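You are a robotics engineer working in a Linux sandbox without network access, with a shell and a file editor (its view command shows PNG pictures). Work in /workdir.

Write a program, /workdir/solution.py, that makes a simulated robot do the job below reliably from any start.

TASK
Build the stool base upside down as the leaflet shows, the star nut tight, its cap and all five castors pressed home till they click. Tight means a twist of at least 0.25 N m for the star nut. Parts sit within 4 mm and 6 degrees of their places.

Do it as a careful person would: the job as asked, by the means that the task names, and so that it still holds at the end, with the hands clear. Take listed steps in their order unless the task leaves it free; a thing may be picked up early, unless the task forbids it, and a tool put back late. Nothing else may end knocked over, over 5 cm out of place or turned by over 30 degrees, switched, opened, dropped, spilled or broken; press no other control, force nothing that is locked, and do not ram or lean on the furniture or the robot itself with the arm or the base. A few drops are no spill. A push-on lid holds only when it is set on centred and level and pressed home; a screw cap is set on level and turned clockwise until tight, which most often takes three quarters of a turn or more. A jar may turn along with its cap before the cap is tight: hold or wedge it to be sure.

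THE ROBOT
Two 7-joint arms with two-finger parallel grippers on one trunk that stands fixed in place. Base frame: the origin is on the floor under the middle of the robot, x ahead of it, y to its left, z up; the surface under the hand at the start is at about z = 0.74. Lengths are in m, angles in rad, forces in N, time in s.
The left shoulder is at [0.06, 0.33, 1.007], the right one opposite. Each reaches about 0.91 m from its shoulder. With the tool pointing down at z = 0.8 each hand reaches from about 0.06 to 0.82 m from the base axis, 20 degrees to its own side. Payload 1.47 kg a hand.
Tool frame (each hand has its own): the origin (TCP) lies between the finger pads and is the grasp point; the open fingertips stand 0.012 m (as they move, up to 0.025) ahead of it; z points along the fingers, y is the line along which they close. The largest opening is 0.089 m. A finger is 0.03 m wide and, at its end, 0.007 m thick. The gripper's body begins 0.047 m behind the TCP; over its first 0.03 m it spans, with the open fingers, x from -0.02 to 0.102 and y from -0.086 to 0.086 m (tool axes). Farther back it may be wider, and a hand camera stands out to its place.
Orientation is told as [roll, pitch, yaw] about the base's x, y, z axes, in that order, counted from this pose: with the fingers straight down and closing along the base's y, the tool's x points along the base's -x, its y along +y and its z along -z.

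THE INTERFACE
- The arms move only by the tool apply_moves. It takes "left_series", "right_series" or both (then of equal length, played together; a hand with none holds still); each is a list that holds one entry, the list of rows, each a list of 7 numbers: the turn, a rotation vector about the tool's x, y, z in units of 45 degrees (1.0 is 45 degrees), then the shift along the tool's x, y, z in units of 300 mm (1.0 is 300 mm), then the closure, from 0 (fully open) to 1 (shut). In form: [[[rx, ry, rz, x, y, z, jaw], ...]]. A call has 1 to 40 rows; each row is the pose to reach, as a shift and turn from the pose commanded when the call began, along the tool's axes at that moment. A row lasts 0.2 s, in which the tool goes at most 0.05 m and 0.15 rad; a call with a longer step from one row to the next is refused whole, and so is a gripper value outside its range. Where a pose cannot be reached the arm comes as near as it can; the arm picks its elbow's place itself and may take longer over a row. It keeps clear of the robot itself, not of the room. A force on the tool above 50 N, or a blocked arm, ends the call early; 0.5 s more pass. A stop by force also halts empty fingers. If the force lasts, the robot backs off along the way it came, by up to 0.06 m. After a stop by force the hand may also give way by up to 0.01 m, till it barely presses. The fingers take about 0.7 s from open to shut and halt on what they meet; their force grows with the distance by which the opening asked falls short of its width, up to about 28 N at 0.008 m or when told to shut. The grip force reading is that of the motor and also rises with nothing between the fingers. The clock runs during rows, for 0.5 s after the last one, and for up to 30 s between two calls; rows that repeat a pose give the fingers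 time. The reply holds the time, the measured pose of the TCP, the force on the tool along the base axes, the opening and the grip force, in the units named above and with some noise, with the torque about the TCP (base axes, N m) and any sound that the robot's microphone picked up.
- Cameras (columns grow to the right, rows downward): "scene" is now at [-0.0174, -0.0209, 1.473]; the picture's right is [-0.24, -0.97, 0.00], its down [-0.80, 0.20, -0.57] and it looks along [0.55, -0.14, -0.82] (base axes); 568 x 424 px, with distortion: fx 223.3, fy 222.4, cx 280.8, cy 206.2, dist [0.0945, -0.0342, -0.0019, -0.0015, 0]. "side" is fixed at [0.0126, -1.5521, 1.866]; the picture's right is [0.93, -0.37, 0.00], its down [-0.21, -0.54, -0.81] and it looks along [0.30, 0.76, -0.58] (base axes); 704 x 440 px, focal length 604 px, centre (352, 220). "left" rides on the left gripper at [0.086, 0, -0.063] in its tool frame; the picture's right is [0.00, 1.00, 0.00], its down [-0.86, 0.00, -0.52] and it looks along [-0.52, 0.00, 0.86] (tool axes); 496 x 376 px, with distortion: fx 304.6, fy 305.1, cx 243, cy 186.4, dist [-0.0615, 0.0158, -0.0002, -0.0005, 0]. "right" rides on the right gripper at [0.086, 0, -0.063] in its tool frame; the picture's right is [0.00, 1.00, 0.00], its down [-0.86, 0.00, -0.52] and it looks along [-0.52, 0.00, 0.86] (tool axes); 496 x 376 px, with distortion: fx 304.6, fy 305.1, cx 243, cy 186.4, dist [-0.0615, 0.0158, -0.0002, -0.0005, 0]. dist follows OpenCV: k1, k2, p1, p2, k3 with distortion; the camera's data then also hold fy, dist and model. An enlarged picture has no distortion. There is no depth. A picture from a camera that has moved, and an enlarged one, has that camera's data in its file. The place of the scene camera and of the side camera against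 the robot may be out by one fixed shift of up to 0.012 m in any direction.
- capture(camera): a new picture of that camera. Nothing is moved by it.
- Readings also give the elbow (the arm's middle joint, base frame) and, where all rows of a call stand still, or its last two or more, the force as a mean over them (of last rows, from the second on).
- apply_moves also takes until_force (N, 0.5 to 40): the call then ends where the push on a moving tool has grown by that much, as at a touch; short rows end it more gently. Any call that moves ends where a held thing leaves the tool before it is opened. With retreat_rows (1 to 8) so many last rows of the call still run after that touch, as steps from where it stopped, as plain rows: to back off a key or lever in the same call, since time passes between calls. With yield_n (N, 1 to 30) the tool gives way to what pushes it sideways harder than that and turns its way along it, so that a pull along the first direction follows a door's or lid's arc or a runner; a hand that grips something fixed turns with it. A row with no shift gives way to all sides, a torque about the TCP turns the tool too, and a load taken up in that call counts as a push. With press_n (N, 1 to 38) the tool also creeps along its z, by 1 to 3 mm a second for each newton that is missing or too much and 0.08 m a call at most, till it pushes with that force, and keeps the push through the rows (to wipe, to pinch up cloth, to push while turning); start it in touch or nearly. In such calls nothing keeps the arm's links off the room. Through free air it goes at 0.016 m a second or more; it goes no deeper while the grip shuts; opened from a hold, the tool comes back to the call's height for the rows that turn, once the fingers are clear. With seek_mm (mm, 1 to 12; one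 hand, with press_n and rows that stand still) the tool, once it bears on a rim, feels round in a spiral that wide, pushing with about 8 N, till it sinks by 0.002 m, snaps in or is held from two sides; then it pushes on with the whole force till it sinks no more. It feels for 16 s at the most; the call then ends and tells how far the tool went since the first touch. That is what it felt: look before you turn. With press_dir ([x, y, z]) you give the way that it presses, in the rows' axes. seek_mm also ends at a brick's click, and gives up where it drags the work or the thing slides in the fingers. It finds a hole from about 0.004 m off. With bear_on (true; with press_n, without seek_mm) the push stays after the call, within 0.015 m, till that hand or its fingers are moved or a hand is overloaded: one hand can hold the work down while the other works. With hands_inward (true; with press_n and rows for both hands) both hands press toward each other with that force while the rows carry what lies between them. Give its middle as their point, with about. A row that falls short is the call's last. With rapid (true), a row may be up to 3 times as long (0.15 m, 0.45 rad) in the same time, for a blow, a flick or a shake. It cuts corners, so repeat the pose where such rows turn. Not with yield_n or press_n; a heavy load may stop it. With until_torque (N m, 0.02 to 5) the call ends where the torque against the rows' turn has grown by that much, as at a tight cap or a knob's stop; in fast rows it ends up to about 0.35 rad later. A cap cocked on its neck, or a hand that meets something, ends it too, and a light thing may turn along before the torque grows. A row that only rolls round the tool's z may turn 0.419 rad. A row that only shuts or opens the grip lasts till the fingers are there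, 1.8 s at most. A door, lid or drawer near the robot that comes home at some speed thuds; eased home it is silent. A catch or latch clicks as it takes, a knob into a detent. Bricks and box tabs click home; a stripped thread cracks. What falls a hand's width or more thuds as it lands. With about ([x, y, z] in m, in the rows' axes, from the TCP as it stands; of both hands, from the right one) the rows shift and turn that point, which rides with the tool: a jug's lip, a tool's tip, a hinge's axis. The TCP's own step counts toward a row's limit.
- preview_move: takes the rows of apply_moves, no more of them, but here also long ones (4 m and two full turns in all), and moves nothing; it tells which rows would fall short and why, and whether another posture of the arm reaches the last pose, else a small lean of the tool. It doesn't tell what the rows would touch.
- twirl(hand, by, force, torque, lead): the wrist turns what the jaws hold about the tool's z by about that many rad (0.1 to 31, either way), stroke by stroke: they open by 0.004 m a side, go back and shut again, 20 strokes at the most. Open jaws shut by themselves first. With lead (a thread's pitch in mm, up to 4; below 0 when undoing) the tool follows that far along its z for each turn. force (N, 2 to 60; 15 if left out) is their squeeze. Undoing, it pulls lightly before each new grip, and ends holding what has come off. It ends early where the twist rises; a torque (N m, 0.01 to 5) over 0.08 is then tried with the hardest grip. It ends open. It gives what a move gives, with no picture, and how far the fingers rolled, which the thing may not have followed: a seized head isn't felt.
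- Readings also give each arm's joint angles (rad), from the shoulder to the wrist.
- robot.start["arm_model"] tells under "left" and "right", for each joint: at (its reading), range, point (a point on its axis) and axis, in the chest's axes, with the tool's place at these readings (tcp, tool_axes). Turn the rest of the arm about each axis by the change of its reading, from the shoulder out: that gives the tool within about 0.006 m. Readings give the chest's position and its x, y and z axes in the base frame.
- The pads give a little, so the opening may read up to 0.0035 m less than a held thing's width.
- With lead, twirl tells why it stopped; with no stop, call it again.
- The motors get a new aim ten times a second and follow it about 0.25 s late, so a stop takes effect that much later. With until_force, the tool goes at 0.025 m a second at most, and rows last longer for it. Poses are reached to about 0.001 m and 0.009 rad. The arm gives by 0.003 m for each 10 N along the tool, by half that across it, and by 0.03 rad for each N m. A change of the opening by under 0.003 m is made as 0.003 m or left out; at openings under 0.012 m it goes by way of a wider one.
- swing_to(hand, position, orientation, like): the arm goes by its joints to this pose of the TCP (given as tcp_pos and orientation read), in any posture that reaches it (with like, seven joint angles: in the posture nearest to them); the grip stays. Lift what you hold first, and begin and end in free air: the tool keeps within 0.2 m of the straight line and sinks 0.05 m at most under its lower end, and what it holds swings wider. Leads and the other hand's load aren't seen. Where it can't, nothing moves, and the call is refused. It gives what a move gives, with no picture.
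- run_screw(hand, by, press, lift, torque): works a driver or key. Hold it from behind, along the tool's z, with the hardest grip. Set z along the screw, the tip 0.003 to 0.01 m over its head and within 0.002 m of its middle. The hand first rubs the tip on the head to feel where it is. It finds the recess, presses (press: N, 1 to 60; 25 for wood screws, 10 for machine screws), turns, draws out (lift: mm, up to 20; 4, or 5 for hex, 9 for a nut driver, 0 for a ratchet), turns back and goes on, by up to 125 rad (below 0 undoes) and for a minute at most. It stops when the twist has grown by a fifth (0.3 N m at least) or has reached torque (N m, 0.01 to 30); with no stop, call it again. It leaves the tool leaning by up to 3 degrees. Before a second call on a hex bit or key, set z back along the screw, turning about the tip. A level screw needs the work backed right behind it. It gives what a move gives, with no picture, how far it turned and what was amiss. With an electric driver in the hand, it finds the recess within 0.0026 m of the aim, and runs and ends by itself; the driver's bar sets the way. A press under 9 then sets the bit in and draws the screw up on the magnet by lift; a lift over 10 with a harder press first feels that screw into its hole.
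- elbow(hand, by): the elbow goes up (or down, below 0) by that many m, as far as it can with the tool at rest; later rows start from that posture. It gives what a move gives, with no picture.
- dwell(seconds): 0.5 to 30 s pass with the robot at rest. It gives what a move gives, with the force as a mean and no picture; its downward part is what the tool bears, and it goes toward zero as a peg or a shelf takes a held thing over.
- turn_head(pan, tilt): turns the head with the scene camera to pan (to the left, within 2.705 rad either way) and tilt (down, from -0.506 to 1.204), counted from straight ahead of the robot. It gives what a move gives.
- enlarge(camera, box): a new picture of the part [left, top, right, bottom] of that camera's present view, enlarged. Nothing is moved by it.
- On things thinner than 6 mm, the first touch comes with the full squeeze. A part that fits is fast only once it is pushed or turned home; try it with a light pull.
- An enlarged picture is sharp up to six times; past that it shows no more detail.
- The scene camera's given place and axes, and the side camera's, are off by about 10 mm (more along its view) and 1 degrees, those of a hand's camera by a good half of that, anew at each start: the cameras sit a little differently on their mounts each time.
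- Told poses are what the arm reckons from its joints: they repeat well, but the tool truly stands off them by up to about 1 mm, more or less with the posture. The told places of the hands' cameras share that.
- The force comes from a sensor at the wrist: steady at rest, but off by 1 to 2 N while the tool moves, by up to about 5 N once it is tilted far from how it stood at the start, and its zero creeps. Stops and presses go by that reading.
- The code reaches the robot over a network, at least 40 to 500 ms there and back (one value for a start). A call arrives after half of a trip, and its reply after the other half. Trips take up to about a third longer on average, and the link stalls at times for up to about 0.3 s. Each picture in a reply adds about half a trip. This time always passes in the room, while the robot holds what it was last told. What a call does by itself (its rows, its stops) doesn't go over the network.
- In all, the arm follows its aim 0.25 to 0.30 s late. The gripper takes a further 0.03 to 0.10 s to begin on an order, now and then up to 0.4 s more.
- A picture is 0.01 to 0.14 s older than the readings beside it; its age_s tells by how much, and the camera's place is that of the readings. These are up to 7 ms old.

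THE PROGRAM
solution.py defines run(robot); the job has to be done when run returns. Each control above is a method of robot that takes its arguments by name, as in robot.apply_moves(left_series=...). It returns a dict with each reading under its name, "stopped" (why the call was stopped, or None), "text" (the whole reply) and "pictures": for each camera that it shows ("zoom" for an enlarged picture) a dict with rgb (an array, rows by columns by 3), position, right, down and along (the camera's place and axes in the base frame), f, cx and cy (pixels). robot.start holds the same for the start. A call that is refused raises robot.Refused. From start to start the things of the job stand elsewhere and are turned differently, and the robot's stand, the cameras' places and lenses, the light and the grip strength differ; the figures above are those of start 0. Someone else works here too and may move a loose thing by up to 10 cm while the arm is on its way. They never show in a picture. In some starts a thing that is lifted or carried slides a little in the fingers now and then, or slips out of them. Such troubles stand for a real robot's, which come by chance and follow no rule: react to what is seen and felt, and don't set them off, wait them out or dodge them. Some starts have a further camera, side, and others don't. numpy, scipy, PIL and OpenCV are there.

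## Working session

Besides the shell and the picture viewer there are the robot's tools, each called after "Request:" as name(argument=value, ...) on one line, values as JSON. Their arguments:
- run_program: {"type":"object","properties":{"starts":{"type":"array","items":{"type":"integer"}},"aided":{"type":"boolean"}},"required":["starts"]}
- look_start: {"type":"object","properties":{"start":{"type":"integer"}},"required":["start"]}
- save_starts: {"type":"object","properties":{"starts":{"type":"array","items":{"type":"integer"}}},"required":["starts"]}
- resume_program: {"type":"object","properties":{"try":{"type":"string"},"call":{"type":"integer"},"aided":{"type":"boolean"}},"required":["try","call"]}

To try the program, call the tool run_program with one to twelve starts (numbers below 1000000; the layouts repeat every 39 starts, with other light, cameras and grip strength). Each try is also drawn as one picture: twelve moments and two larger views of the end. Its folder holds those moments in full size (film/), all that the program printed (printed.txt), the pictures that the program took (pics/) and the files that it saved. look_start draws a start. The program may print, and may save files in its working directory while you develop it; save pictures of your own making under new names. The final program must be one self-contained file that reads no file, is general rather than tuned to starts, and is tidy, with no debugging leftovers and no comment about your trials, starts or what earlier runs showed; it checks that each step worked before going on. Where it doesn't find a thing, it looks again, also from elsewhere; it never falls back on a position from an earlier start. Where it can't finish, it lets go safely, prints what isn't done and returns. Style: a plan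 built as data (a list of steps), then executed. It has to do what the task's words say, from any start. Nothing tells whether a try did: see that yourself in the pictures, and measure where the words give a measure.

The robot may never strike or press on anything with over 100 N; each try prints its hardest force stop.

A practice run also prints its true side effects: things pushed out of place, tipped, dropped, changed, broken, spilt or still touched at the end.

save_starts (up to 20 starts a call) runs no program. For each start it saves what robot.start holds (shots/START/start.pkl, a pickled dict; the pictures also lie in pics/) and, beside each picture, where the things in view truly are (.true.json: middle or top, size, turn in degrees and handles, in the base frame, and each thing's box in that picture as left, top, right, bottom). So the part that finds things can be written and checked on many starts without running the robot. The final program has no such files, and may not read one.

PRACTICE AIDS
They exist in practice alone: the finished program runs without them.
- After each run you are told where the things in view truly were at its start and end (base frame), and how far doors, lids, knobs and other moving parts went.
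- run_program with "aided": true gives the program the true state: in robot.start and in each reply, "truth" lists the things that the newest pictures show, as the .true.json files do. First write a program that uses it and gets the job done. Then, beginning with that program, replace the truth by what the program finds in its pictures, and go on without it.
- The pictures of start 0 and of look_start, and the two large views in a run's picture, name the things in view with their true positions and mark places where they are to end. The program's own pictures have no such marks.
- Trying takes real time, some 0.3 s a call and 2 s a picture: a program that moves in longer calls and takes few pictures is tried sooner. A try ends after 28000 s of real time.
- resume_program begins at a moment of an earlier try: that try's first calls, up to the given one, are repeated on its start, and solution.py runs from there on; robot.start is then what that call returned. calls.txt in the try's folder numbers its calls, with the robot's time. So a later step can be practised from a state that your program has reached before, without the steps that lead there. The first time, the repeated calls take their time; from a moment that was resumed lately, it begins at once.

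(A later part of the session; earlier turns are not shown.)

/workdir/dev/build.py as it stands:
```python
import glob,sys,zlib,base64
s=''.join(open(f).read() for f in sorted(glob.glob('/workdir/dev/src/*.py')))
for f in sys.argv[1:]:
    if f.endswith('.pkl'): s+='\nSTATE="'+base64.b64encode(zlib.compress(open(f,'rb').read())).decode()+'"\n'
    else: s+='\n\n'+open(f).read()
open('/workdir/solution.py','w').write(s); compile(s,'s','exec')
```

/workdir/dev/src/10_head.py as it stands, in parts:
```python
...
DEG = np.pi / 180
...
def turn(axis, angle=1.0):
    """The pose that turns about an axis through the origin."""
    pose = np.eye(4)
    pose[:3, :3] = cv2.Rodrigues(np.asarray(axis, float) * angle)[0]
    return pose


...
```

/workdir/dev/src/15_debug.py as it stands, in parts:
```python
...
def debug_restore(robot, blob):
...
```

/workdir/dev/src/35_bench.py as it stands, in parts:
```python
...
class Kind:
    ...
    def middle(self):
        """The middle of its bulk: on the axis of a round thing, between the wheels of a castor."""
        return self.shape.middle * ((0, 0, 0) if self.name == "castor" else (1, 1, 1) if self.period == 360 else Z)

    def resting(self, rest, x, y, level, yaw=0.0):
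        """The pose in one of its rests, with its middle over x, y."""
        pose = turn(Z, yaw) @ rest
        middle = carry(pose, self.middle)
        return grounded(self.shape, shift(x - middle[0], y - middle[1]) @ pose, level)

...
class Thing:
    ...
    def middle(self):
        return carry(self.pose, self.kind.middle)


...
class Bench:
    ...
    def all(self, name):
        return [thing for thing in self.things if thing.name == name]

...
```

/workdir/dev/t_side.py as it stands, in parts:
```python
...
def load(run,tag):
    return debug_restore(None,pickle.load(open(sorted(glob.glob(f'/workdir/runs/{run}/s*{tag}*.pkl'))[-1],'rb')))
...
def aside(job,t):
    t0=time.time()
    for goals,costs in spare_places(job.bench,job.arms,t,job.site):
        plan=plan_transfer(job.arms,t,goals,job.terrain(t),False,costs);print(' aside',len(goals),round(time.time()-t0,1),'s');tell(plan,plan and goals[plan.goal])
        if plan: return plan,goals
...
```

```bash
cd /workdir/dev; cat t_flip.py; echo ------; cat t_flip2.py; echo -----; cat t_side.py; echo ----; cat x_flip.py; ls ../runs/029*; cat final.py
```

```text
from t_side import *
for run in ('025_start234','025_start302','025_start308'):
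    job=load(run,'set_the_star');b=job.bench
    job=debug_restore(None,pickle.load(open(sorted(glob.glob(f'/workdir/runs/{run}/s*set_the_star*.pkl'))[0],'rb')));b=job.bench
    nut=b.all('nut')[0];nut.pose=nut.kind.resting(UPSIDE_DOWN,*nut.middle[:2],b.level,0.3);nut.sure=True
    for tilts in ((0,73),):
        nut.kind.tilts=tilts;print(run,tilts,nut.middle);aside(job,nut)
------
from t_side import *
run='025_start234'
job=debug_restore(None,pickle.load(open(sorted(glob.glob(f'/workdir/runs/{run}/s*set_the_star*.pkl'))[0],'rb')));b=job.bench
nut=b.all('nut')[0];nut.pose=nut.kind.resting(UPSIDE_DOWN,0.584,0.28,b.level,0.3);nut.sure=True
T=job.terrain(nut)
G=grasps(nut,T)
goals,costs=list(spare_places(b,job.arms,nut,job.site))[1]
for g in G:
    pk=nut.pose@g.tool
    if lean_of(pk)<35*DEG: continue
    pl=goals@g.tool;u=np.flatnonzero(lean_of(pl)<70*DEG)
    s=''
    if len(u):
        f,r=hand_points(43)
        s=(T.headroom(pl[u],f,(0,))[0].max().round(4),T.headroom(pl[u],r,(0,))[0].max().round(4),np.isfinite(T.crowding(pl[u],(g.width,g.width+.008))).sum())
    print(round(lean_of(pk)/DEG),g.width,round(g.cost,2),len(u),round(lean_of(pl).min()/DEG),s,[round(a.reach([pk],T,CRUISE)[1][0],1) for a in job.arms], carry(inv(g.tool),[0,0,.0093])*1000)
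-----
from dv import *
np.set_printoptions(precision=3,suppress=True,linewidth=200)
def load(run,tag):
    return debug_restore(None,pickle.load(open(sorted(glob.glob(f'/workdir/runs/{run}/s*{tag}*.pkl'))[-1],'rb')))
def tell(plan,goal):
    if not plan: print('   none');return
    pk=plan.thing.pose@plan.grasp.tool; pl=goal@plan.grasp.tool
    print('  ',plan.arm.name,'cost',round(plan.cost,2),'pick lean',round(lean_of(pk)/DEG),'slope',round(pk[2,1],2),'place lean',round(lean_of(pl)/DEG),'slope',round(pl[2,1],2),'tilt',round(tilt_of(goal)/DEG),'at',goal[:3,3],'tcp in thing',plan.grasp.tool[:3,3]*1000,'w',round(plan.grasp.width*1000,1))
def aside(job,t):
    t0=time.time()
    for goals,costs in spare_places(job.bench,job.arms,t,job.site):
        plan=plan_transfer(job.arms,t,goals,job.terrain(t),False,costs);print(' aside',len(goals),round(time.time()-t0,1),'s');tell(plan,plan and goals[plan.goal])
        if plan: return plan,goals
if __name__=='__main__':
  for run in ('015_start44','015_start42','015_start45'):
    job=load(run,'end');b=job.bench
    for t in b.things:
        if t.name=='leg' and t.free:
            print(run,t.middle,round(tilt_of(t.pose)/DEG));t0=time.time();r=job.plan_fitting(t);print(round(time.time()-t0,1),'s');aside(job,t)
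----
def run(robot):
    job = debug_start(robot)
    job.get_bearings()
    b = job.bench
    kind = KINDS["nut"]
    for k in range(10):
        try:
            b.bad_grips.clear()
            nut = b.all("nut")[0]
            job.make_sure(nut)
            print("nut", nut.middle.round(3), "tilt", round(tilt_of(nut.pose) / DEG))
            if nut.lies_well:
                kind.tilts = (107,)
                goals, costs = next(spare_places(b, job.arms, nut, None))
                kind.tilts = (0, 73)
                plan = plan_transfer(job.arms, nut, goals, job.terrain(nut), False, costs)
                if plan is None:
                    print("  no plan"); job.set_aside(nut); continue
                job.pick(plan)
                job.set_down(plan.arm, goals[plan.goal])
            else:
                job.shift_away(nut)
            print("  let go at", round(tilt_of(nut.pose) / DEG))
        except SETBACKS as trouble:
            print("  TROUBLE", trouble)
            try:
                job.recover()
            except SETBACKS as trouble:
                print("  TROUBLE2", trouble)
            if not b.all("nut"):
                break
    withdraw(job)
../runs/029_start282:
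calls.txt
f0003_cal.pkl
f0018_cal.pkl
f0020_cal.pkl
f0022_cal.pkl
f0024_cal.pkl
f0026_cal.pkl
f0028_cal.pkl
f0033_cal.pkl
f0035_cal.pkl
f0037_cal.pkl
f0039_cal.pkl
f0041_cal.pkl
f0044_exam.pkl
f0048_exam.pkl
f0052_hover.pkl
f0057_load.pkl
f0062_load.pkl
f0072_exam.pkl
f0076_exam.pkl
f0080_hover.pkl
f0085_load.pkl
f0089_load.pkl
f0099_exam.pkl
f0103_exam.pkl
f0107_hover.pkl
f0112_load.pkl
f0117_load.pkl
f0127_exam.pkl
f0131_exam.pkl
f0135_hover.pkl
f0140_load.pkl
f0144_load.pkl
f0154_exam.pkl
f0158_exam.pkl
f0182_exam.pkl
f0186_exam.pkl
f0192_hover.pkl
f0197_load.pkl
f0202_load.pkl
f0214_exam.pkl
f0218_exam.pkl
f0222_hover.pkl
f0227_load.pkl
f0231_load.pkl
f0241_exam.pkl
f0245_exam.pkl
f0269_exam.pkl
f0273_exam.pkl
f0280_hover.pkl
f0285_load.pkl
f0290_load.pkl
f0302_exam.pkl
f0306_exam.pkl
f0310_hover.pkl
f0315_load.pkl
f0320_load.pkl
film
film.png
log.txt
pics
printed.txt
solution.py
v0003.pkl
v0005.pkl
v0007.pkl
v0009.pkl
v0012.pkl
v0014.pkl
v0016.pkl
v0018.pkl
v0020.pkl
v0022.pkl
v0024.pkl
v0026.pkl
v0028.pkl
v0033.pkl
v0035.pkl
v0037.pkl
v0039.pkl
v0041.pkl
v0044.pkl
v0048.pkl
v0052.pkl
v0057.pkl
v0062.pkl
v0072.pkl
v0076.pkl
v0080.pkl
v0085.pkl
v0089.pkl
v0099.pkl
v0103.pkl
v0107.pkl
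v0112.pkl
v0117.pkl
v0127.pkl
v0131.pkl
v0135.pkl
v0140.pkl
v0144.pkl
v0154.pkl
v0158.pkl
v0163.pkl
v0165.pkl
v0167.pkl
v0169.pkl
v0172.pkl
v0174.pkl
v0176.pkl
v0178.pkl
v0182.pkl
v0186.pkl
v0192.pkl
v0197.pkl
v0202.pkl
v0214.pkl
v0218.pkl
v0222.pkl
v0227.pkl
v0231.pkl
v0241.pkl
v0245.pkl
v0249.pkl
v0251.pkl
v0253.pkl
v0255.pkl
v0259.pkl
v0261.pkl
v0263.pkl
v0265.pkl
v0269.pkl
v0273.pkl
v0280.pkl
v0285.pkl
v0290.pkl
v0302.pkl
v0306.pkl
v0310.pkl
v0315.pkl
v0320.pkl

../runs/029_start292:
calls.txt
f0005_cal.pkl
f0016_cal.pkl
f0020_cal.pkl
f0022_cal.pkl
f0024_cal.pkl
f0026_cal.pkl
f0028_cal.pkl
f0033_cal.pkl
f0035_cal.pkl
f0037_cal.pkl
f0039_cal.pkl
f0041_cal.pkl
f0043_exam.pkl
f0045_exam.pkl
f0050_exam.pkl
f0053_exam.pkl
f0056_exam.pkl
f0060_exam.pkl
f0067_hover.pkl
f0072_load.pkl
f0077_load.pkl
f0087_exam.pkl
f0091_exam.pkl
f0095_hover.pkl
f0100_load.pkl
f0106_load.pkl
f0116_exam.pkl
f0120_exam.pkl
f0143_exam.pkl
f0145_exam.pkl
f0150_exam.pkl
f0153_exam.pkl
f0158_exam.pkl
f0162_exam.pkl
f0166_hover.pkl
f0171_load.pkl
f0177_load.pkl
f0187_exam.pkl
f0191_exam.pkl
f0195_hover.pkl
f0200_load.pkl
f0205_load.pkl
f0215_exam.pkl
f0219_exam.pkl
f0223_hover.pkl
f0228_load.pkl
f0232_load.pkl
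f0242_exam.pkl
f0246_exam.pkl
f0250_hover.pkl
f0255_load.pkl
f0259_load.pkl
f0269_exam.pkl
f0273_exam.pkl
f0277_hover.pkl
f0282_load.pkl
f0286_load.pkl
f0296_exam.pkl
f0300_exam.pkl
f0304_hover.pkl
f0309_load.pkl
f0313_load.pkl
f0323_exam.pkl
f0326_exam.pkl
f0329_hover.pkl
f0334_load.pkl
f0338_load.pkl
film
film.png
log.txt
pics
printed.txt
solution.py
v0003.pkl
v0005.pkl
v0007.pkl
v0009.pkl
v0012.pkl
v0014.pkl
v0016.pkl
v0018.pkl
v0020.pkl
v0022.pkl
v0024.pkl
v0026.pkl
v0028.pkl
v0033.pkl
v0035.pkl
v0037.pkl
v0039.pkl
v0041.pkl
v0043.pkl
v0045.pkl
v0050.pkl
v0053.pkl
v0056.pkl
v0060.pkl
v0067.pkl
v0072.pkl
v0077.pkl
v0087.pkl
v0091.pkl
v0095.pkl
v0100.pkl
v0106.pkl
v0116.pkl
v0120.pkl
v0125.pkl
v0127.pkl
v0129.pkl
v0131.pkl
v0134.pkl
v0136.pkl
v0138.pkl
v0140.pkl
v0143.pkl
v0145.pkl
v0150.pkl
v0153.pkl
v0158.pkl
v0162.pkl
v0166.pkl
v0171.pkl
v0177.pkl
v0187.pkl
v0191.pkl
v0195.pkl
v0200.pkl
v0205.pkl
v0215.pkl
v0219.pkl
v0223.pkl
v0228.pkl
v0232.pkl
v0242.pkl
v0246.pkl
v0250.pkl
v0255.pkl
v0259.pkl
v0269.pkl
v0273.pkl
v0277.pkl
v0282.pkl
v0286.pkl
v0296.pkl
v0300.pkl
v0304.pkl
v0309.pkl
v0313.pkl
v0323.pkl
v0326.pkl
v0329.pkl
v0334.pkl
v0338.pkl
"""Builds the clean solution.py from src/, without the development aids."""
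import glob,re,ast
s=''.join(open(f).read() for f in sorted(glob.glob('/workdir/dev/src/*.py')) if '15_debug' not in f)
s=s.replace('''        for view, pose, agreement in fits:
            debug_fit("cal", [view], [(HUB, pose)])
''','')
s=s[:s.index('def run(robot):')]+'''def run(robot):
    job = Job(robot)
    try:
        execute(job)
    finally:
        withdraw(job)
        left = [step.title for step in PLAN if not step.done(job)]
        print("not done: " + "; ".join(left) if left else "all steps are done")
'''
s=''.join(l for l in s.splitlines(True) if not re.match(r'\s*debug\w*\(',l))
s=re.sub(r'\n{4,}','\n\n\n',s)
assert 'debug' not in s and 'DBG' not in s
compile(s,'s','exec')
open('/workdir/solution.py','w').write(s)
print(len(s.splitlines()),'lines;',sum(len(l)>120 for l in s.splitlines()),'over 120')
```

```bash
cd /workdir/dev; cat > t_edge.py <<'E'
from t_side import *
for run in ('025_start234','025_start302','025_start308'):
    job=debug_restore(None,pickle.load(open(sorted(glob.glob(f'/workdir/runs/{run}/s*set_the_star*.pkl'))[0],'rb')));b=job.bench
    nut=b.all('nut')[0];nut.sure=True;xy=nut.middle[:2].copy()
    for yaw in (0.3,2.0,3.5):
        rest=turn(X,90*DEG)@turn(Z,90*DEG)
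        nut.pose=nut.kind.resting(rest,*xy,b.level,yaw)
        for tilts in ((0,35,73),):
            nut.kind.tilts=tilts;print(run,tilts,yaw,nut.middle);aside(job,nut)
E
python3 build.py >/dev/null; timeout 550 python3 t_edge.py; grep -a -n "aside\|exam\|TROUBLE" ../runs/029_start292/log.txt | tail -30
```

```text
025_start234 (0, 35, 73) 0.3 [0.786 0.083 0.76 ]
 aside 168 2.2 s
   none
 aside 3360 4.1 s
   left cost 3.13 pick lean 18 slope -0.31 place lean 57 slope 0.18 tilt 35 at [0.591 0.348 0.756] tcp in thing [15.248  3.798 10.   ] w 42.0
025_start234 (0, 35, 73) 2.0 [0.786 0.083 0.76 ]
 aside 168 1.9 s
   none
 aside 3360 3.9 s
   left cost 3.45 pick lean 18 slope 0.31 place lean 55 slope 0.0 tilt 35 at [0.59  0.353 0.756] tcp in thing [15.248 -3.798 10.   ] w 42.0
025_start234 (0, 35, 73) 3.5 [0.786 0.083 0.76 ]
 aside 168 2.1 s
   none
 aside 3360 4.4 s
   left cost 2.51 pick lean 35 slope -0.31 place lean 25 slope -0.0 tilt 35 at [0.588 0.28  0.756] tcp in thing [16.957 -4.353 20.087] w 42.0
025_start302 (0, 35, 73) 0.3 [0.751 0.395 0.759]
 aside 168 1.9 s
   none
 aside 3360 4.4 s
   left cost 2.37 pick lean 35 slope 0.31 place lean 25 slope -0.0 tilt 35 at [0.592 0.376 0.754] tcp in thing [16.957  4.353 20.087] w 42.0
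025_start302 (0, 35, 73) 2.0 [0.751 0.395 0.759]
 aside 168 1.9 s
   none
 aside 3360 4.0 s
   left cost 2.69 pick lean 18 slope 0.31 place lean 55 slope 0.0 tilt 35 at [0.59  0.379 0.754] tcp in thing [15.248 -3.798 10.   ] w 42.0
025_start302 (0, 35, 73) 3.5 [0.751 0.395 0.759]
 aside 168 1.8 s
   none
 aside 3360 4.3 s
   left cost 2.42 pick lean 35 slope -0.31 place lean 25 slope -0.0 tilt 35 at [0.592 0.376 0.754] tcp in thing [16.957 -4.353 20.087] w 42.0
025_start308 (0, 35, 73) 0.3 [0.636 0.456 0.759]
 aside 168 2.0 s
   none
 aside 3360 4.8 s
   left cost 2.3 pick lean 35 slope 0.31 place lean 25 slope -0.0 tilt 35 at [0.576 0.456 0.755] tcp in thing [16.957  4.353 20.087] w 42.0
025_start308 (0, 35, 73) 2.0 [0.636 0.456 0.759]
 aside 168 2.1 s
   none
 aside 3360 4.6 s
   left cost 2.57 pick lean 23 slope 0.31 place lean 40 slope 0.0 tilt 35 at [0.575 0.454 0.755] tcp in thing [16.955 -4.352  5.364] w 42.0
025_start308 (0, 35, 73) 3.5 [0.636 0.456 0.759]
 aside 168 2.1 s
   none
 aside 3360 4.8 s
   left cost 2.35 pick lean 35 slope -0.31 place lean 25 slope -0.0 tilt 35 at [0.576 0.456 0.755] tcp in thing [16.957 -4.353 20.087] w 42.0
120:examine leg [0.6417 0.2787 0.7589] 0 0.6904
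137:examine castor [ 0.6548 -0.3015  0.7916] 90 0.1976
150:examine nut [ 0.7624 -0.0083  0.7467] 0 0.8475
201:examine nut [0.5464 0.5194 0.7467] 180 0.8105
203:aside nut [0.5464 0.5194 0.7467] -> [0.488 0.54  0.766] 73
247:examine nut [0.493  0.5573 0.7465] 0 0.2349
325:examine leg [0.6409 0.2824 0.7583] 0 0.5743
342:examine castor [ 0.655  -0.3018  0.7917] 90 0.1999
360:examine nut [0.4876 0.5692 0.7467] 0 0.8303
404:examine nut [0.5472 0.522  0.7467] 180 0.815
406:aside nut [0.5472 0.522  0.7467] -> [0.49  0.54  0.766] 73
447:examine nut [0.4849 0.5416 0.7468] 180 0.1649
449:aside nut [0.4828 0.5328 0.7608] -> [0.488  0.54   0.7683] 90.99
489:examine nut [0.4895 0.5396 0.7468] 180 0.1703
491:aside nut [0.4878 0.5407 0.7601] -> [0.488  0.54   0.7683] 89.29
531:examine nut [0.4893 0.5384 0.7468] 180 0.1581
533:aside nut [0.488  0.5399 0.7602] -> [0.488  0.54   0.7683] 89.35
573:examine nut [0.489  0.5377 0.7465] 180 0.1728
575:aside nut [0.4875 0.5407 0.7604] -> [0.488  0.54   0.7683] 89.32
614:examine nut [0.4882 0.5391 0.7468] 180 0.175
616:aside nut [0.4868 0.5405 0.7602] -> [0.488  0.54   0.7683] 89.29
```

```bash
cd /workdir/dev; cat src/60_seeing.py; cat t_drag2.py
```

```text
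# --------------------------------------------------------------------------------------------- seeing

SURVEY = {"left": [(0.42, 0.12), (0.70, 0.12), (0.70, 0.40), (0.42, 0.40)],
          "right": [(0.42, -0.48), (0.70, -0.48), (0.70, -0.18), (0.42, -0.18)]}
SURVEY_VARIANTS = [(0, 0, 0), (0.03, -0.04, 8 * DEG), (-0.05, 0.04, -8 * DEG)]
STRAIGHT_DOWN = 31 * DEG        # the lean at which a hand's camera looks straight down
IN_FINGERS = np.array([1.2 * MM, 1.2 * MM, 1.2 * MM, 1 * DEG, 4 * DEG, 3 * DEG])
SHIFTED = np.array([5 * MM, 5 * MM, 0.3 * MM, 0.05 * DEG, 0.05 * DEG, 3 * DEG])
SIDEWAYS = np.array([0.003 * MM, 3 * MM, 2 * MM, 0.02 * DEG, 0.02 * DEG, 0.02 * DEG])


class Lookout:
    """The two arms, and what their cameras have shown of the bench."""

    def __init__(self, robot):
        self.readings = dict(robot.start)
        self.arms = [Arm(robot, name, self.readings) for name in HANDS]
        self.bench = Bench(0.74)
        self.calibrated = False
        self.surveys = 0
        self.mirages = []       # things that a closer look did not find; the next survey passes them over

    def terrain(self, *but, extra=()):
        return Terrain(self.bench, *but, *[arm.load for arm in self.arms], extra=extra)

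    def other(self, arm):
        return self.arms[arm is self.arms[0]]

    def nearest_arm(self, thing):
        return min(self.arms, key=lambda arm: length(arm.chain.points[0] - thing.middle))

    def park(self, arm):
        if apart(arm.pose, arm.rest) > 0.02:
            arm.travel(arm.rest, self.terrain())

    def travel(self, arm, goal):
        self.park(self.other(arm))
        load = arm.load
        try:
            arm.travel(goal, self.terrain())
        except Trouble:
            if arm.load is load:
                arm.bad_goals.append(goal)
            raise

    def viewpoints(self, arm, point, distance, *but):
        """Tool poses from which the camera sees a point freely, the directions of sight, and their costs."""
        terrain = self.terrain(*but)
        poses = np.array([camera_on(point, distance, yaw * DEG, lean * DEG)
                          for yaw in range(0, 360, 30) for lean in (45, 31, 15, 0, -15)])
        sights = (poses @ CAMERA_MOUNT)[:, :3, 2]
        joints, costs = arm.reach(poses, terrain, 0.03)
        costs += self.terrain().crowding(shift(z=-0.015) @ poses, [WIDEST]) + 0.8 * length(sights[:, :2])
        rays = point - sights[:, None] * np.linspace(0.015, distance, 30)[:, None]
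        costs += 2.0 * (rays[..., 2] < terrain.maps[6][cells(rays)]).any(1)
        return poses, sights, costs + 0.12 * length(joints - arm.read("joint angles"))

    def close_views(self, arm, point, radius, count, *but):
        """Close pictures of a point and a radius round it, from different sides; none if it is out of reach."""
        arm.open_wide()
        poses, sights, costs = self.viewpoints(arm, point, 0.17 + 0.5 * radius, *but)
        if np.isinf(costs.min()):
            poses, sights, costs = self.viewpoints(arm, point, 0.30, *but)
        views = []
        while len(views) < count and np.isfinite(costs.min()):
            best = costs.argmin()
            self.travel(arm, poses[best])
            views.append(arm.look(point, radius + 0.02))
            costs = costs + 6 * np.clip(0.65 - length(sights - sights[best]), 0, 1)
        return views

    def two_views(self, thing, arm=None):
        return self.close_views(arm or self.nearest_arm(thing), thing.middle, thing.kind.shape.radius, 2, thing)

    def photograph_bench(self):
        """Pictures of the whole bench, each time from other places."""
        views = []
        ahead, aside, lean = SURVEY_VARIANTS[self.surveys % len(SURVEY_VARIANTS)]
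        self.surveys += 1
        for arm in self.arms:
            self.park(self.other(arm))
            arm.open_wide()
            for x, y in SURVEY[arm.name]:
                self.travel(arm, camera_on([x + ahead, y + aside, self.bench.level], 0.42, 0.0, STRAIGHT_DOWN + lean))
                views.append(arm.look())
            if arm.lens.bench_hue is None:
                arm.lens.bench_hue = learn_bench_hue(views[-4:], self.bench.level)
        return views

    def calibrate_camera(self, arm, survey):
        """Sees the hub from all sides, and works out from that how the camera sits on the hand."""
        hub = self.bench.hub
        poses, _, costs = self.viewpoints(arm, hub.middle, 0.21, hub)
        offsets = (poses @ CAMERA_MOUNT)[:, :3, :3].reshape(len(poses), -1)
        views = [view for view in survey if view.lens is arm.lens and view.shows(view.project(hub.middle), 40)]
        novelty = np.full(len(poses), 2.5)
        for _ in range(5):
            best = np.argmin(np.where(costs < 3.5, costs, np.inf) * 0.3 - novelty)
            novelty = np.minimum(novelty, length(offsets - offsets[best]) + length(poses[:, :3, 2] - poses[best, :3, 2]))
            self.travel(arm, poses[best])
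            views.append(arm.look(hub.middle, 0.095))
        guesses = [lifted(hub.pose, z * MM) @ turn(Z, yaw * DEG) for z in (-14, -7, 0, 7, 14) for yaw in (-3, 0, 3)]
        fits = [(view, *locate(alone(HUB), guesses, [view], 0.04, LEVEL, keep=2)) for view in views]
        for view, pose, agreement in fits:
            debug_fit("cal", [view], [(HUB, pose)])
        good = [(view, pose) for view, pose, agreement in fits if agreement > 0.45]
        if len(good) < 4:
            raise Trouble("the hub was not seen well enough to calibrate on")
        error, pose, misses = calibrate(*zip(*good), self.bench.level)
        debug("calibration", arm.name, (difference(np.eye(4), error) * 1000).round(1), pose[:3, 3], misses.round(1), np.round([f[2] for f in fits], 2))
        if np.sort(misses)[-2] > 4.0:
            raise Trouble("the views of the hub disagree")
        arm.lens.error, hub.pose = error, pose
        return pose[2, 3]

    def get_bearings(self):
        """Surveys the bench and calibrates both cameras."""
        bench = self.bench
        views = self.photograph_bench()
        bench.things = []
        bench.find_top(views, 25)
        for name in ("leaflet", "hub"):
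            bench.find(KINDS[name], views, calibrated=False)
        bench.level = np.mean([self.calibrate_camera(arm, views) for arm in self.arms[::-1]])
        bench.hub.pose[2, 3], bench.hub.sure = bench.level, True
        bench.find_top(views, 8)
        self.calibrated = True
        self.take_stock(views, [bench.hub])

    def take_stock(self, views, known):
        """Finds all but the known things, and looks closer at what matches poorly."""
        bench = self.bench
        bench.things, mirages, self.mirages = known, self.mirages, []
        for _ in range(3):
            for kind in KINDS.values():
                bench.find(kind, views, mirages)
            doubtful = [thing for thing in bench.things if thing.free and not thing.sure and thing.score < 0.75]
            unreal = [thing for thing in doubtful if not self.examine(thing)]
            if not unreal:
                return
            mirages += unreal
            bench.things = [thing for thing in bench.things if thing not in unreal]

    def find_base(self, views):
        """Finds the hub with all that is fitted to it, which may have been moved."""
        bench, hub = self.bench, self.bench.hub
        members = [(thing.kind.shape, thing.place) for thing in bench.assembly()]

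        def search(step, yaws):
            guesses = [shift(*step) @ hub.pose @ turn(Z, yaw * DEG) for yaw in yaws]
            return locate(members, guesses, facing(views, hub.middle + step), 0.11, RESTING)

        pose, agreement = fit(members, hub.pose, facing(views, hub.middle), RESTING)
        moved, better = search(np.zeros(3), range(-60, 61, 2))
        if max(agreement, better) < 0.3:
            steps = [0.18 * (x * X + y * Y) for x, y in itertools.product((-1, 0, 1), repeat=2)]
            moved, better = max((search(step, range(0, 360, 3)) for step in steps), key=lambda item: item[1])
        debug("resurvey", (difference(hub.pose, pose) * 1000).round(1), agreement, (difference(hub.pose, moved) * 1000).round(1), better)
        if max(agreement, better) < 0.3:
            raise Trouble("the base was not found again")
        pose = moved if better > agreement + 0.03 else pose
        if length(difference(hub.pose, pose) * [1, 1, 0, 0, 0, 0.12]) > 2.5 * MM:
            bench.move_assembly(pose)

    def examine(self, thing, arm=None):
        """Looks closely at a loose thing and finds how it lies; tells whether it is there."""
        kind, bench = thing.kind, self.bench
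        views = self.two_views(thing, arm)
        if not views:
            return False
        members, others = alone(kind.shape), bench.bodies(thing)
        x, y = thing.middle[:2]
        yaws = heading(thing.pose[:3, 0]) + LEG_YAWS if kind.name == "leg" else None
        pose, agreement = locate(members, bench.guesses(kind, x, y, thing, yaws=yaws), views, 0.015, RESTING, others)
        debug("examine", kind.name, carry(pose, kind.middle), round(tilt_of(pose) / DEG), agreement)
        leaning = [fit(members, start, views, LOOSE, others) for start in (pose, thing.pose)]
        if agreement < 0.62:
            guesses = [kind.resting(way, x, y, level) for way in kind.any_way(pose)
                       for level in bench.supports(kind, x, y, thing)]
            leaning += [locate(members, guesses, order, 0.022, LOOSE, others, 8) for order in (views, views[::-1])]
        free, better = best_of(leaning, members, views, others)
        rise = np.abs(carry(free, kind.shape.corners) - carry(pose, kind.shape.corners))[:, 2].max()
        debug("   leaning", carry(free, kind.middle), round(tilt_of(free) / DEG), better, rise)
        if better > agreement + 0.05 and rise > 2.5 * MM:
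            pose, agreement = free, better
        debug_fit("exam", views, [(kind.shape, pose)], others)
        if agreement > 0.45:
            thing.pose, thing.sure = pose, True
        return agreement > 0.45

    def make_sure(self, thing, arm=None):
        if not thing.sure and not self.examine(thing, arm):
            self.mirages.append(thing)
            raise Trouble(f"the {thing.name} is not where it was seen")

    def see_core(self, view):
        """Corrects the pose of the base by its hub, plate and washer; the plate hides how the hub is turned."""
        bench = self.bench
        core = [thing for thing in bench.assembly() if thing.name in ("hub", "plate", "washer")]
        members, others = [(thing.kind.shape, thing.place) for thing in core], bench.bodies(*core)
        if len(visible_edges(view, [thing.body for thing in core], others)[0]) < 16:       # the load hides them
            return
        freedom = SHIFTED * [1, 1, 1, 1, 1, 0.002 if bench.fitted("plate") else 1]
        pose, agreement = fit(members, bench.hub.pose, [view], freedom, others)
        debug("core", (difference(bench.hub.pose, pose) * 1000).round(2), agreement)
        debug_fit("base", [view], [(s, pose @ p) for s, p in members], others)
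        if agreement < 0.4:
            raise Trouble("the base is not where it was seen")
        bench.move_assembly(pose)

    def see_leg(self, leg, views, side_on=False):
        """Corrects the place of a fitted leg, which has some play in its slot; side on, a picture shows no depth."""
        members, others = alone(LEG), self.bench.bodies(leg)
        axes = turn(Z, heading(carry(leg.pose, SOCKET) - views[0].pose[:3, 3]))[:3, :3]
        fits = [fit(members, leg.pose, views, SIDEWAYS if side_on else SHIFTED, others, axes=axes)]
        if not side_on:
            guesses = [leg.pose @ turn(Z, yaw * DEG) for yaw in range(-6, 7)]
            fits.append(locate(members, guesses, views, 0.016, SHIFTED, others, 3))
        pose, agreement = best_of(fits, members, views, others)
        debug("leg", (difference(leg.pose, pose) * 1000).round(2), np.array([f[1] for f in fits]))
        debug_fit("leg", views, [(LEG, pose)], others)
        if agreement < 0.35:
            raise Trouble("a leg is not where it was fitted")
        leg.pose, leg.place = pose, inv(self.bench.hub.pose) @ pose

    def see_socket(self, place, view, side_on):
        """The place of a castor, as corrected by a picture of its socket."""
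        root = carry(self.bench.hub.pose @ place, STEM_ROOT)
        leg = min(self.bench.all("leg"), key=lambda leg: length(carry(leg.pose, SOCKET) - root))
        self.see_leg(leg, [view], side_on)
        return shift(*carry(leg.place, SOCKET) - carry(place, STEM_ROOT)) @ place

    def see_seat(self, thing, place, views):
        """Looks for a part on its way into a place; if it is there, it counts as fitted as it stands."""
        kind, bench = thing.kind, self.bench
        mouth = shift(*MOUTH[kind.name])
        members, others = [(kind.shape, inv(mouth))], bench.bodies(thing)
        seat = bench.hub.pose @ place @ mouth
        guesses = [lifted(seat, height) @ turn(Z, yaw) for height in np.arange(0, ENTRY[kind.name], 2.5 * MM)
                   for yaw in ((-2 * DEG, 0, 2 * DEG) if kind.name == "leg" else kind.yaws(UPRIGHT, 9))]
        play = (2.5 if kind.name == "castor" else 1.0 if kind.name == "leg" or len(views) > 1 else 0.2) * MM
        freedom = np.array([play, play, 8 * MM, *np.multiply([1, 4, 15] if kind.name == "leg" else [0.1, 0.1, 15], DEG)])
        axes, stray = seat[:3, :3], 0.013 if kind.name in PUSH_FITS else 1.3 * MM + play     # a push may shift the base
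        starts = [seat, *slide(members, guesses, views[0], stray, others)[:4]] if views else [seat]
        pose, agreement = best_of([fit(members, start, views, freedom, others, axes=axes) for start in starts],
                                  members, views, others)
        off = pose[:3, 3] - seat[:3, 3]
        debug("seat", kind.name, (off * 1000).round(2), tilt_of(pose) / DEG, agreement)
        debug_fit("seat", views, [(kind.shape, pose @ inv(mouth))], others)
        if agreement < 0.42 or length(off[:2]) > stray + 3 * MM or not -3 * MM - play < off[2] < ENTRY[kind.name] - 1 * MM:
            return False
        thing.pose = pose @ inv(mouth)
        thing.place = inv(bench.hub.pose) @ thing.pose
        return True

    def see_load(self, arm, view):
        """Corrects the pose of the load in the fingers, where the picture shows it clearly otherwise."""
        thing, others = arm.load, self.bench.bodies(arm.load)
        members, axes = alone(thing.kind.shape), view.tool[:3, :3]
        size = min(1.0, thing.kind.shape.radius / 0.05) ** 2        # a small thing shows little of its tilt
        freedom = IN_FINGERS * [1, 1, 1, size, size, size]
        kept = fit(members, thing.pose, [view], freedom / 1000, others, (0.7,))[1]
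        fits = [(thing.pose, kept + 0.02), fit(members, thing.pose, [view], freedom, others, axes=axes)]
        if max(agreement for _, agreement in fits) < 0.62:
            rolls = (-24, -17, -10, 10, 17, 24) if thing.name == "leg" else ()
            slips = [Y * angle for angle in range(-42, 43, 6)] + [X * angle for angle in rolls]
            turned = [turned_at(thing.pose, turn(axes @ slip, DEG), carry(view.tool, 0.01 * Z)) for slip in slips]
            guesses = [shift(*depth * MM * view.pose[:3, 2]) @ pose for depth in range(-9, 34, 3) for pose in turned]
            for slid in slide(members, guesses, view, 0.016, others, level=False)[:10]:
                pose, agreement = fit(members, slid, [view], freedom, others, axes=axes)
                fits.append((pose, agreement - 0.08))
        pose, agreement = max(fits, key=lambda item: item[1])
        debug("load", (difference(view.tool, pose @ inv(arm.hold)) * 1000).round(2), agreement, kept)
        debug_fit("load", [view], [(thing.kind.shape, pose)], others)
        if agreement < 0.38:
            raise Trouble(f"the {thing.name} is not in the fingers as it was taken")
        thing.pose, arm.hold = pose, inv(view.tool) @ pose


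exec(open('t_top2.py').read().split('for a,name')[0])
for a in ('292','276'):
    run=glob.glob(f'/workdir/runs/026*{a}')[-1];print('==',a)
    job=debug_restore(None,pickle.load(open(sorted(glob.glob(run+'/s*end*'))[-1],'rb')));b=job.bench
    t=b.all('washer')[0];T=job.terrain(t)
    step=step_into_open(b,job.arms,t);start=t.middle
    top=relief([t.body],b.level)[length(GRID-start[:2])<0.015].max();print(step,top)
    for off in (0,0.005,0.009):
      for yaw in np.arange(0,180,22.5)*DEG:
        tool=tool_at(np.append(start[:2],top)+off*unit(step),heading(step)+yaw)@shift(z=-finger_reach(0))
        print(off,round(yaw/DEG),np.array([T.crowding([shift(*s*step)@tool],[0.0])[0] for s in np.linspace(0,1,9)]))
```

```bash
cd /workdir/dev; cat src/45_hands.py
```

```text
WIDEST = 0.0889
CRUISE = 0.105      # a hand crosses the bench at least this high over it
WIDEST_BOW = 0.09   # a swing that bows out further from the straight line is made in parts
FEELING_HEIGHT = 0.06       # under this height over its goal, a hand goes down by feel
LOW_CRUISE = (0.06, 0.08)       # or this high with a load, if the way is plainly free: what slips then falls less far


@lru_cache(maxsize=None)
def hand_points(gap_mm):
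    """Points on the fingers at this opening, and on the rest of the hand, in the tool's frame."""
    solids = finger_solids(gap_mm * MM)
    fingers = Shape(solids[:2] + solids[3:5]).skin(3.5 * MM)
    return fingers, np.vstack([Shape([solids[2], solids[5]]).skin(8 * MM), Shape(HAND_SOLIDS).skin(14 * MM)])


@lru_cache(maxsize=None)
def skin_of(shape):
    return shape.skin(5 * MM)


def tool_at(position, yaw, lean=0.0):
    """A tool pose with the camera on the side of yaw; lean tips the fingers from straight down toward that side."""
    return shift(*position) @ turn(Z, yaw + np.pi) @ FINGERS_DOWN @ turn(Y, lean)


def camera_on(point, distance, yaw, lean):
    """The tool pose that aims its camera at a point."""
    tool = tool_at([0, 0, 0], yaw, lean)
    camera = tool @ CAMERA_MOUNT
    return shift(*np.asarray(point) - distance * camera[:3, 2] - camera[:3, 3]) @ tool


def shunning(tools, failures, radius):
    """The cost of trying tool poses much like some that have failed; after three failures they are given up."""
    counts = np.zeros(len(tools))
    for failure in failures:
        alike = np.abs((tools[:, :3, 1:3] * failure[:3, 1:3]).sum(1)).min(1) > 0.85
        counts += alike & (length(tools[:, :3, 3] - failure[:3, 3]) < radius)
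    return np.where(counts < 3, 3 * counts, np.inf)


class Terrain:
    """Heights over the bench, as they are and spread sideways, for telling what a hand would meet."""
    SPREADS = (0, 2, 4, 6, 10, 24, 64)

    def __init__(self, bench, *but, extra=()):
        self.bad_grips, self.level = bench.bad_grips, bench.level
        heights = relief([*bench.bodies(*but), *extra], bench.level)
        for leaflet in bench.all("leaflet"):
            heights[GRID[..., 0] > carry(leaflet.pose, LEAFLET.corners)[:, 0].max()] = 2.0
        self.maps = {spread: grown(heights, spread * MM / CELL) if spread < 20 else
                     cv2.dilate(heights, np.ones((spread + 1,) * 2, np.uint8)) for spread in self.SPREADS}

    def headroom(self, poses, points, spreads):
        """For each spread and pose, how high the lowest of the points is over the terrain."""
        poses = np.asarray(poses, np.float32)
        moved = points.astype(np.float32) @ poses[:, :3, :3].transpose(0, 2, 1) + poses[:, None, :3, 3]
        index = cells(moved)
        return np.array([(moved[..., 2] - self.maps[spread][index]).min(1) for spread in spreads])

    def crowding(self, poses, gaps):
        """A cost for the hand in each pose, with its fingers at all these openings; infinite where it collides."""
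        fingers, rest = (np.vstack(points) for points in zip(*(hand_points(round(gap / MM)) for gap in gaps)))
        tight = self.headroom(poses, fingers, (2, 4, 6, 10)) < 0.7 * MM
        near = self.headroom(poses, rest, (4, 10, 24))
        cost = np.array([2.0, 0.6, 0.25]) @ tight[1:] + 0.8 * (near[1] < 8 * MM) + 0.2 * (near[2] < 12 * MM)
        return np.where(tight[0] | (near[0] < 4 * MM), np.inf, cost)

    def arm_clear(self, chain, joints):
        """Whether forearm and wrist stay off the terrain and off the other shoulder in each posture."""
        links = chain.links(joints)
        return (links[..., 2] - 0.06 > self.maps[64][cells(links)]).all(1) & (chain.off_other_shoulder(joints) > 0.22)


class Arm:
    """One arm with its gripper and camera."""

    def __init__(self, robot, name, readings):
        self.robot, self.name, self.readings = robot, name, readings
        self.side = 1 if name == "left" else -1
        self.chain, self.lens = Chain(robot.start, name), Lens()
        self.pose = self.told_pose()
        self.note_mount(robot.start["pictures"][name])
        self.jaw = 0.0
        self.sounds = ""
        self.load, self.hold = None, None       # the thing in the fingers, and its pose in the tool's frame
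        self.source = None                      # where the load was taken from
        self.bad_goals = []                     # tool poses to which the arm found no way
        self.rest = tool_at([0.28, 0.56 * self.side, 1.06], 0.3 * self.side, 20 * DEG)

    def read(self, key):
        return np.array(self.readings[f"{self.name}_{key}"])

    @property
    def gap(self):
        return float(self.read("finger_gap"))

    def inward(self, pose):
        """The level direction from a pose toward the shoulder."""
        return unit((self.chain.points[0] - pose[:3, 3]) * [1, 1, 0])

    def told_pose(self):
        pose = shift(*self.read("tcp_pos"))
        pose[:3, :3] = Rotation.from_euler("xyz", self.read("orientation")).as_matrix()
        return pose @ FINGERS_DOWN

    def note_mount(self, picture):
        self.lens.offsets.append(difference(self.told_pose() @ CAMERA_MOUNT, camera_pose(picture)))

    def ask(self, control, **arguments):
        try:
            reply = getattr(self.robot, control)(**arguments)
        except self.robot.Refused as refusal:
            raise Refusal(f"the robot refused {control}: {refusal}") from refusal
        self.sounds += str(reply.get("heard") or "")
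        return reply

    def now_at(self, pose):
        self.pose = pose
        if self.load:
            self.load.pose = pose @ self.hold

    def call(self, control, goal=None, **arguments):
        """Runs a control that moves.  The pose asked for is kept as the tool's pose if the tool got there."""
        gap, reply = self.gap, self.ask(control, **arguments)
        self.readings.update(reply)
        told = self.told_pose()
        miss = np.ones(6) if goal is None or reply["stopped"] else difference(goal, told)
        self.now_at(goal if length(miss[:3]) < 1.3 * MM and length(miss[3:]) < 0.015 else told)
        debug_call(self, control, arguments, reply)
        if self.load and self.jaw == 1 and (self.gap < 0.75 * gap or "left the tool" in str(reply["stopped"])):
            name, self.load = self.load.name, None
            raise Trouble(f"the {name} slipped out of the fingers")
        return reply

    def move(self, goal, stride=0.04, settle=1, **options):
        """A straight move, at so many metres a row."""
        step = difference(self.pose, goal)
        count = int(np.clip(np.ceil(max(length(step[:3]) / stride, length(step[3:]) / 0.12)), 1, 40 - settle))
        scale = np.concatenate([step[3:] / (45 * DEG), step[:3] / 0.3])
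        rows = [[*(scale * min(k / count, 1)).tolist(), self.jaw] for k in range(1, count + settle + 1)]
        return self.call("apply_moves", goal, **{f"{self.name}_series": [rows]}, **options)

    def glide(self, goal, stride=0.04, settle=1):
        """A straight move through free air."""
        for _ in range(2):
            stopped = self.move(goal, stride, settle)["stopped"]
            if stopped:
                break
            if apart(self.pose, goal) < 4 * MM:
                return
        raise Trouble(f"the {self.name} hand did not get where it was sent ({stopped or 'out of reach'})")

    def set_gap(self, gap):
        self.jaw = float(np.clip(1 - gap / WIDEST, 0, 1))
        return self.move(self.pose)

    def open_wide(self):
        if self.gap < WIDEST - 4 * MM:
            self.set_gap(WIDEST)

    def press(self, force, rows, inward=0.25):
        """Pushes down with this force; the arm gives about its shoulder, so the push is aimed a little inward."""
        way = unit(inward * self.inward(self.pose) - Z)
        self.move(self.pose, settle=rows, press_n=force, press_dir=(way @ self.pose[:3, :3]).tolist())

    def seek(self):
        """Feels round for a way down."""
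        self.move(self.pose, settle=4, press_n=12, press_dir=(-self.pose[2, :3]).tolist(), seek_mm=4)

    @property
    def clicked(self):
        return "click" in self.sounds or "snap" in self.sounds

    def look(self, point=None, radius=0.0):
        """A picture, enlarged about a point so that it still shows a radius round it."""
        start = self.robot.start["pictures"][self.name]
        size = np.array(start["rgb"].shape[1::-1], float)
        corner, extent = np.zeros(2), size
        if point is not None:
            local = carry(inv(self.pose @ self.lens.mount @ self.lens.error), point)
            depth = max(local[2], 0.03)
            extent = size * np.clip(2 * start["f"] * radius / depth / size[1], 0.25, 1)
            corner = np.clip([start["cx"], start["cy"]] + start["f"] * local[:2] / depth - extent / 2, 0, size - extent)
        reply = self.ask("enlarge", camera=self.name, box=np.concatenate([corner, corner + extent]).round().tolist())
        self.note_mount(reply["pictures"]["zoom"])
        view = View(reply["pictures"]["zoom"], self.lens, self.gap)
        debug_look(self, view, reply)
        self.now_at(view.tool)
        return view

    def bulk(self):
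        """Points on the hand and its load, in the tool's frame."""
        points = list(hand_points(round(self.gap / MM / 4) * 4))
        return np.vstack(points + ([carry(self.hold, skin_of(self.load.kind.shape))] if self.load else []))

    def reach(self, goals, terrain, rise=0.0):
        """The posture and the strain for each goal, which the hand is to leave again by this rise."""
        goals = np.asarray(goals)
        joints, strain = self.chain.solve(goals)
        strain[~terrain.arm_clear(self.chain, joints)] = np.inf
        if rise:
            exits = goals.copy()
            exits[:, :3, 3] += rise * way_out(goals)
            above, arrived = self.chain.descend(exits, joints, 10, 0.08)
            strain = np.where(arrived, np.maximum(strain, self.chain.strain(above)), np.inf)
        return joints, strain + shunning(goals, self.bad_goals, 0.08)

    def swing(self, goal, joints, splits=4):
        """Goes to a goal by the joints; in halves where the robot refuses, or might cut across a wide bow."""
        postures = np.linspace(self.read("joint angles"), joints, 9)
        poses = self.chain.forward(postures)[0]
        bow = length(poses[:, :3, 3] - np.linspace(*poses[[0, -1], :3, 3], 9)).max()
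        if bow < WIDEST_BOW or not splits:
            angles = Rotation.from_matrix((goal @ FINGERS_DOWN)[:3, :3]).as_euler("xyz")
            try:
                debug_swing(self, postures, poses, bow, None)
                reply = self.call("swing_to", hand=self.name, position=goal[:3, 3].tolist(),
                                  orientation=angles.tolist(), like=joints.tolist())
                debug_swing(self, postures, poses, bow, reply)
            except Refusal:
                debug("refused", splits, bow, postures[0], joints)
                if not splits:
                    raise
            else:
                if reply["stopped"] or apart(self.pose, goal) > 6 * MM:
                    raise Trouble(f"the {self.name} arm did not swing through ({reply['stopped']})")
                return
        self.swing(poses[4], postures[4], splits - 1)
        self.swing(goal, joints, splits - 1)

    def unwind(self):
        """Rolls the wrist away from the end of its range."""
        angle = self.read("joint angles")[6]
        excess = angle - np.clip(angle, self.chain.low[6] + 0.6, self.chain.high[6] - 0.6)
        if excess:
            self.move(self.pose @ turn(Z, -excess * self.chain.axes[6] @ self.chain.tool[:3, 2]))

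    def risen(self, pose, posture, height):
        """The pose and posture over a pose that put hand and load this high, drawn in if the arm is stretched."""
        rise = max(0.0, height - carry(pose, self.bulk())[:, 2].min())
        poses = np.array([shift(*rise * (Z + share * self.inward(pose))) @ pose for share in (0, 0.4, 0.8)])
        postures, arrived = self.chain.descend(poses, np.tile(posture, (3, 1)), 10, 0.0)
        return (poses[arrived.argmax()], postures[arrived.argmax()]) if arrived.any() else None

    def way_to(self, goal, posture, terrain, detour, height, clearance):
        """Stops (pose, posture) on a way that crosses at this height; none if it does not keep off the terrain.

        Where no clearance is given, the way may be as narrow as its ends are.
        """
        stops = [self.risen(self.pose, self.read("joint angles"), terrain.level + height),
                 *((pose, self.chain.solve([pose])[0][0]) for pose in detour),
                 self.risen(goal, posture, terrain.level + height)]
        if not all(stops):
            return []
        way = np.vstack([np.linspace(a, b, 30) for (_, a), (_, b) in zip(stops[:-1], stops[1:])])
        room = terrain.headroom(self.chain.forward(way)[0], self.bulk(), (24,))[0]
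        needed = clearance or min(0.012, room[0] - 0.002, room[-1] - 0.002)
        return stops if room.min() > needed and terrain.arm_clear(self.chain, way[2:-2]).all() else []

    def travel(self, goal, terrain):
        """Up, across by the joints and down to a goal."""
        postures, strain = self.chain.solve([goal])
        if np.isinf(strain[0]):
            lower = self.chain.solve([backed(goal, -FEELING_HEIGHT)])[0]
            postures, arrived = self.chain.descend(goal[None], lower, 12, 0.05)
            if not arrived[0]:
                raise Trouble(f"the {self.name} hand cannot reach its goal")
        detours = [[]] + [[tool_at([0.42, y * self.side, 1.08], yaw)] for y in (0.3, 0.1) for yaw in (0.0, 1.6, -1.6)]
        ways = [([], height, 0.018) for height in LOW_CRUISE if self.load]
        ways += [([], CRUISE + extra, 0.028) for extra in (0.0, 0.02, 0.04)]
        ways += [(detour, CRUISE + extra, None) for detour in detours for extra in (0.0, 0.04, 0.09)]
        for way in ways:
            stops = self.way_to(goal, postures[0], terrain, *way)
            if not stops:
                continue
            debug("carry" if self.load else "way", way[1], len(way[0]), way[2])
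            if apart(stops[0][0], self.pose) > 2 * MM:
                self.glide(stops[0][0], 0.03, 0)
            try:
                for stop in stops[1:]:
                    self.swing(*stop)
            except Refusal:
                continue
            if apart(goal, self.pose) > 3 * MM:
                self.glide(goal, 0.03)
            return
        raise Trouble(f"no free way for the {self.name} hand")
```

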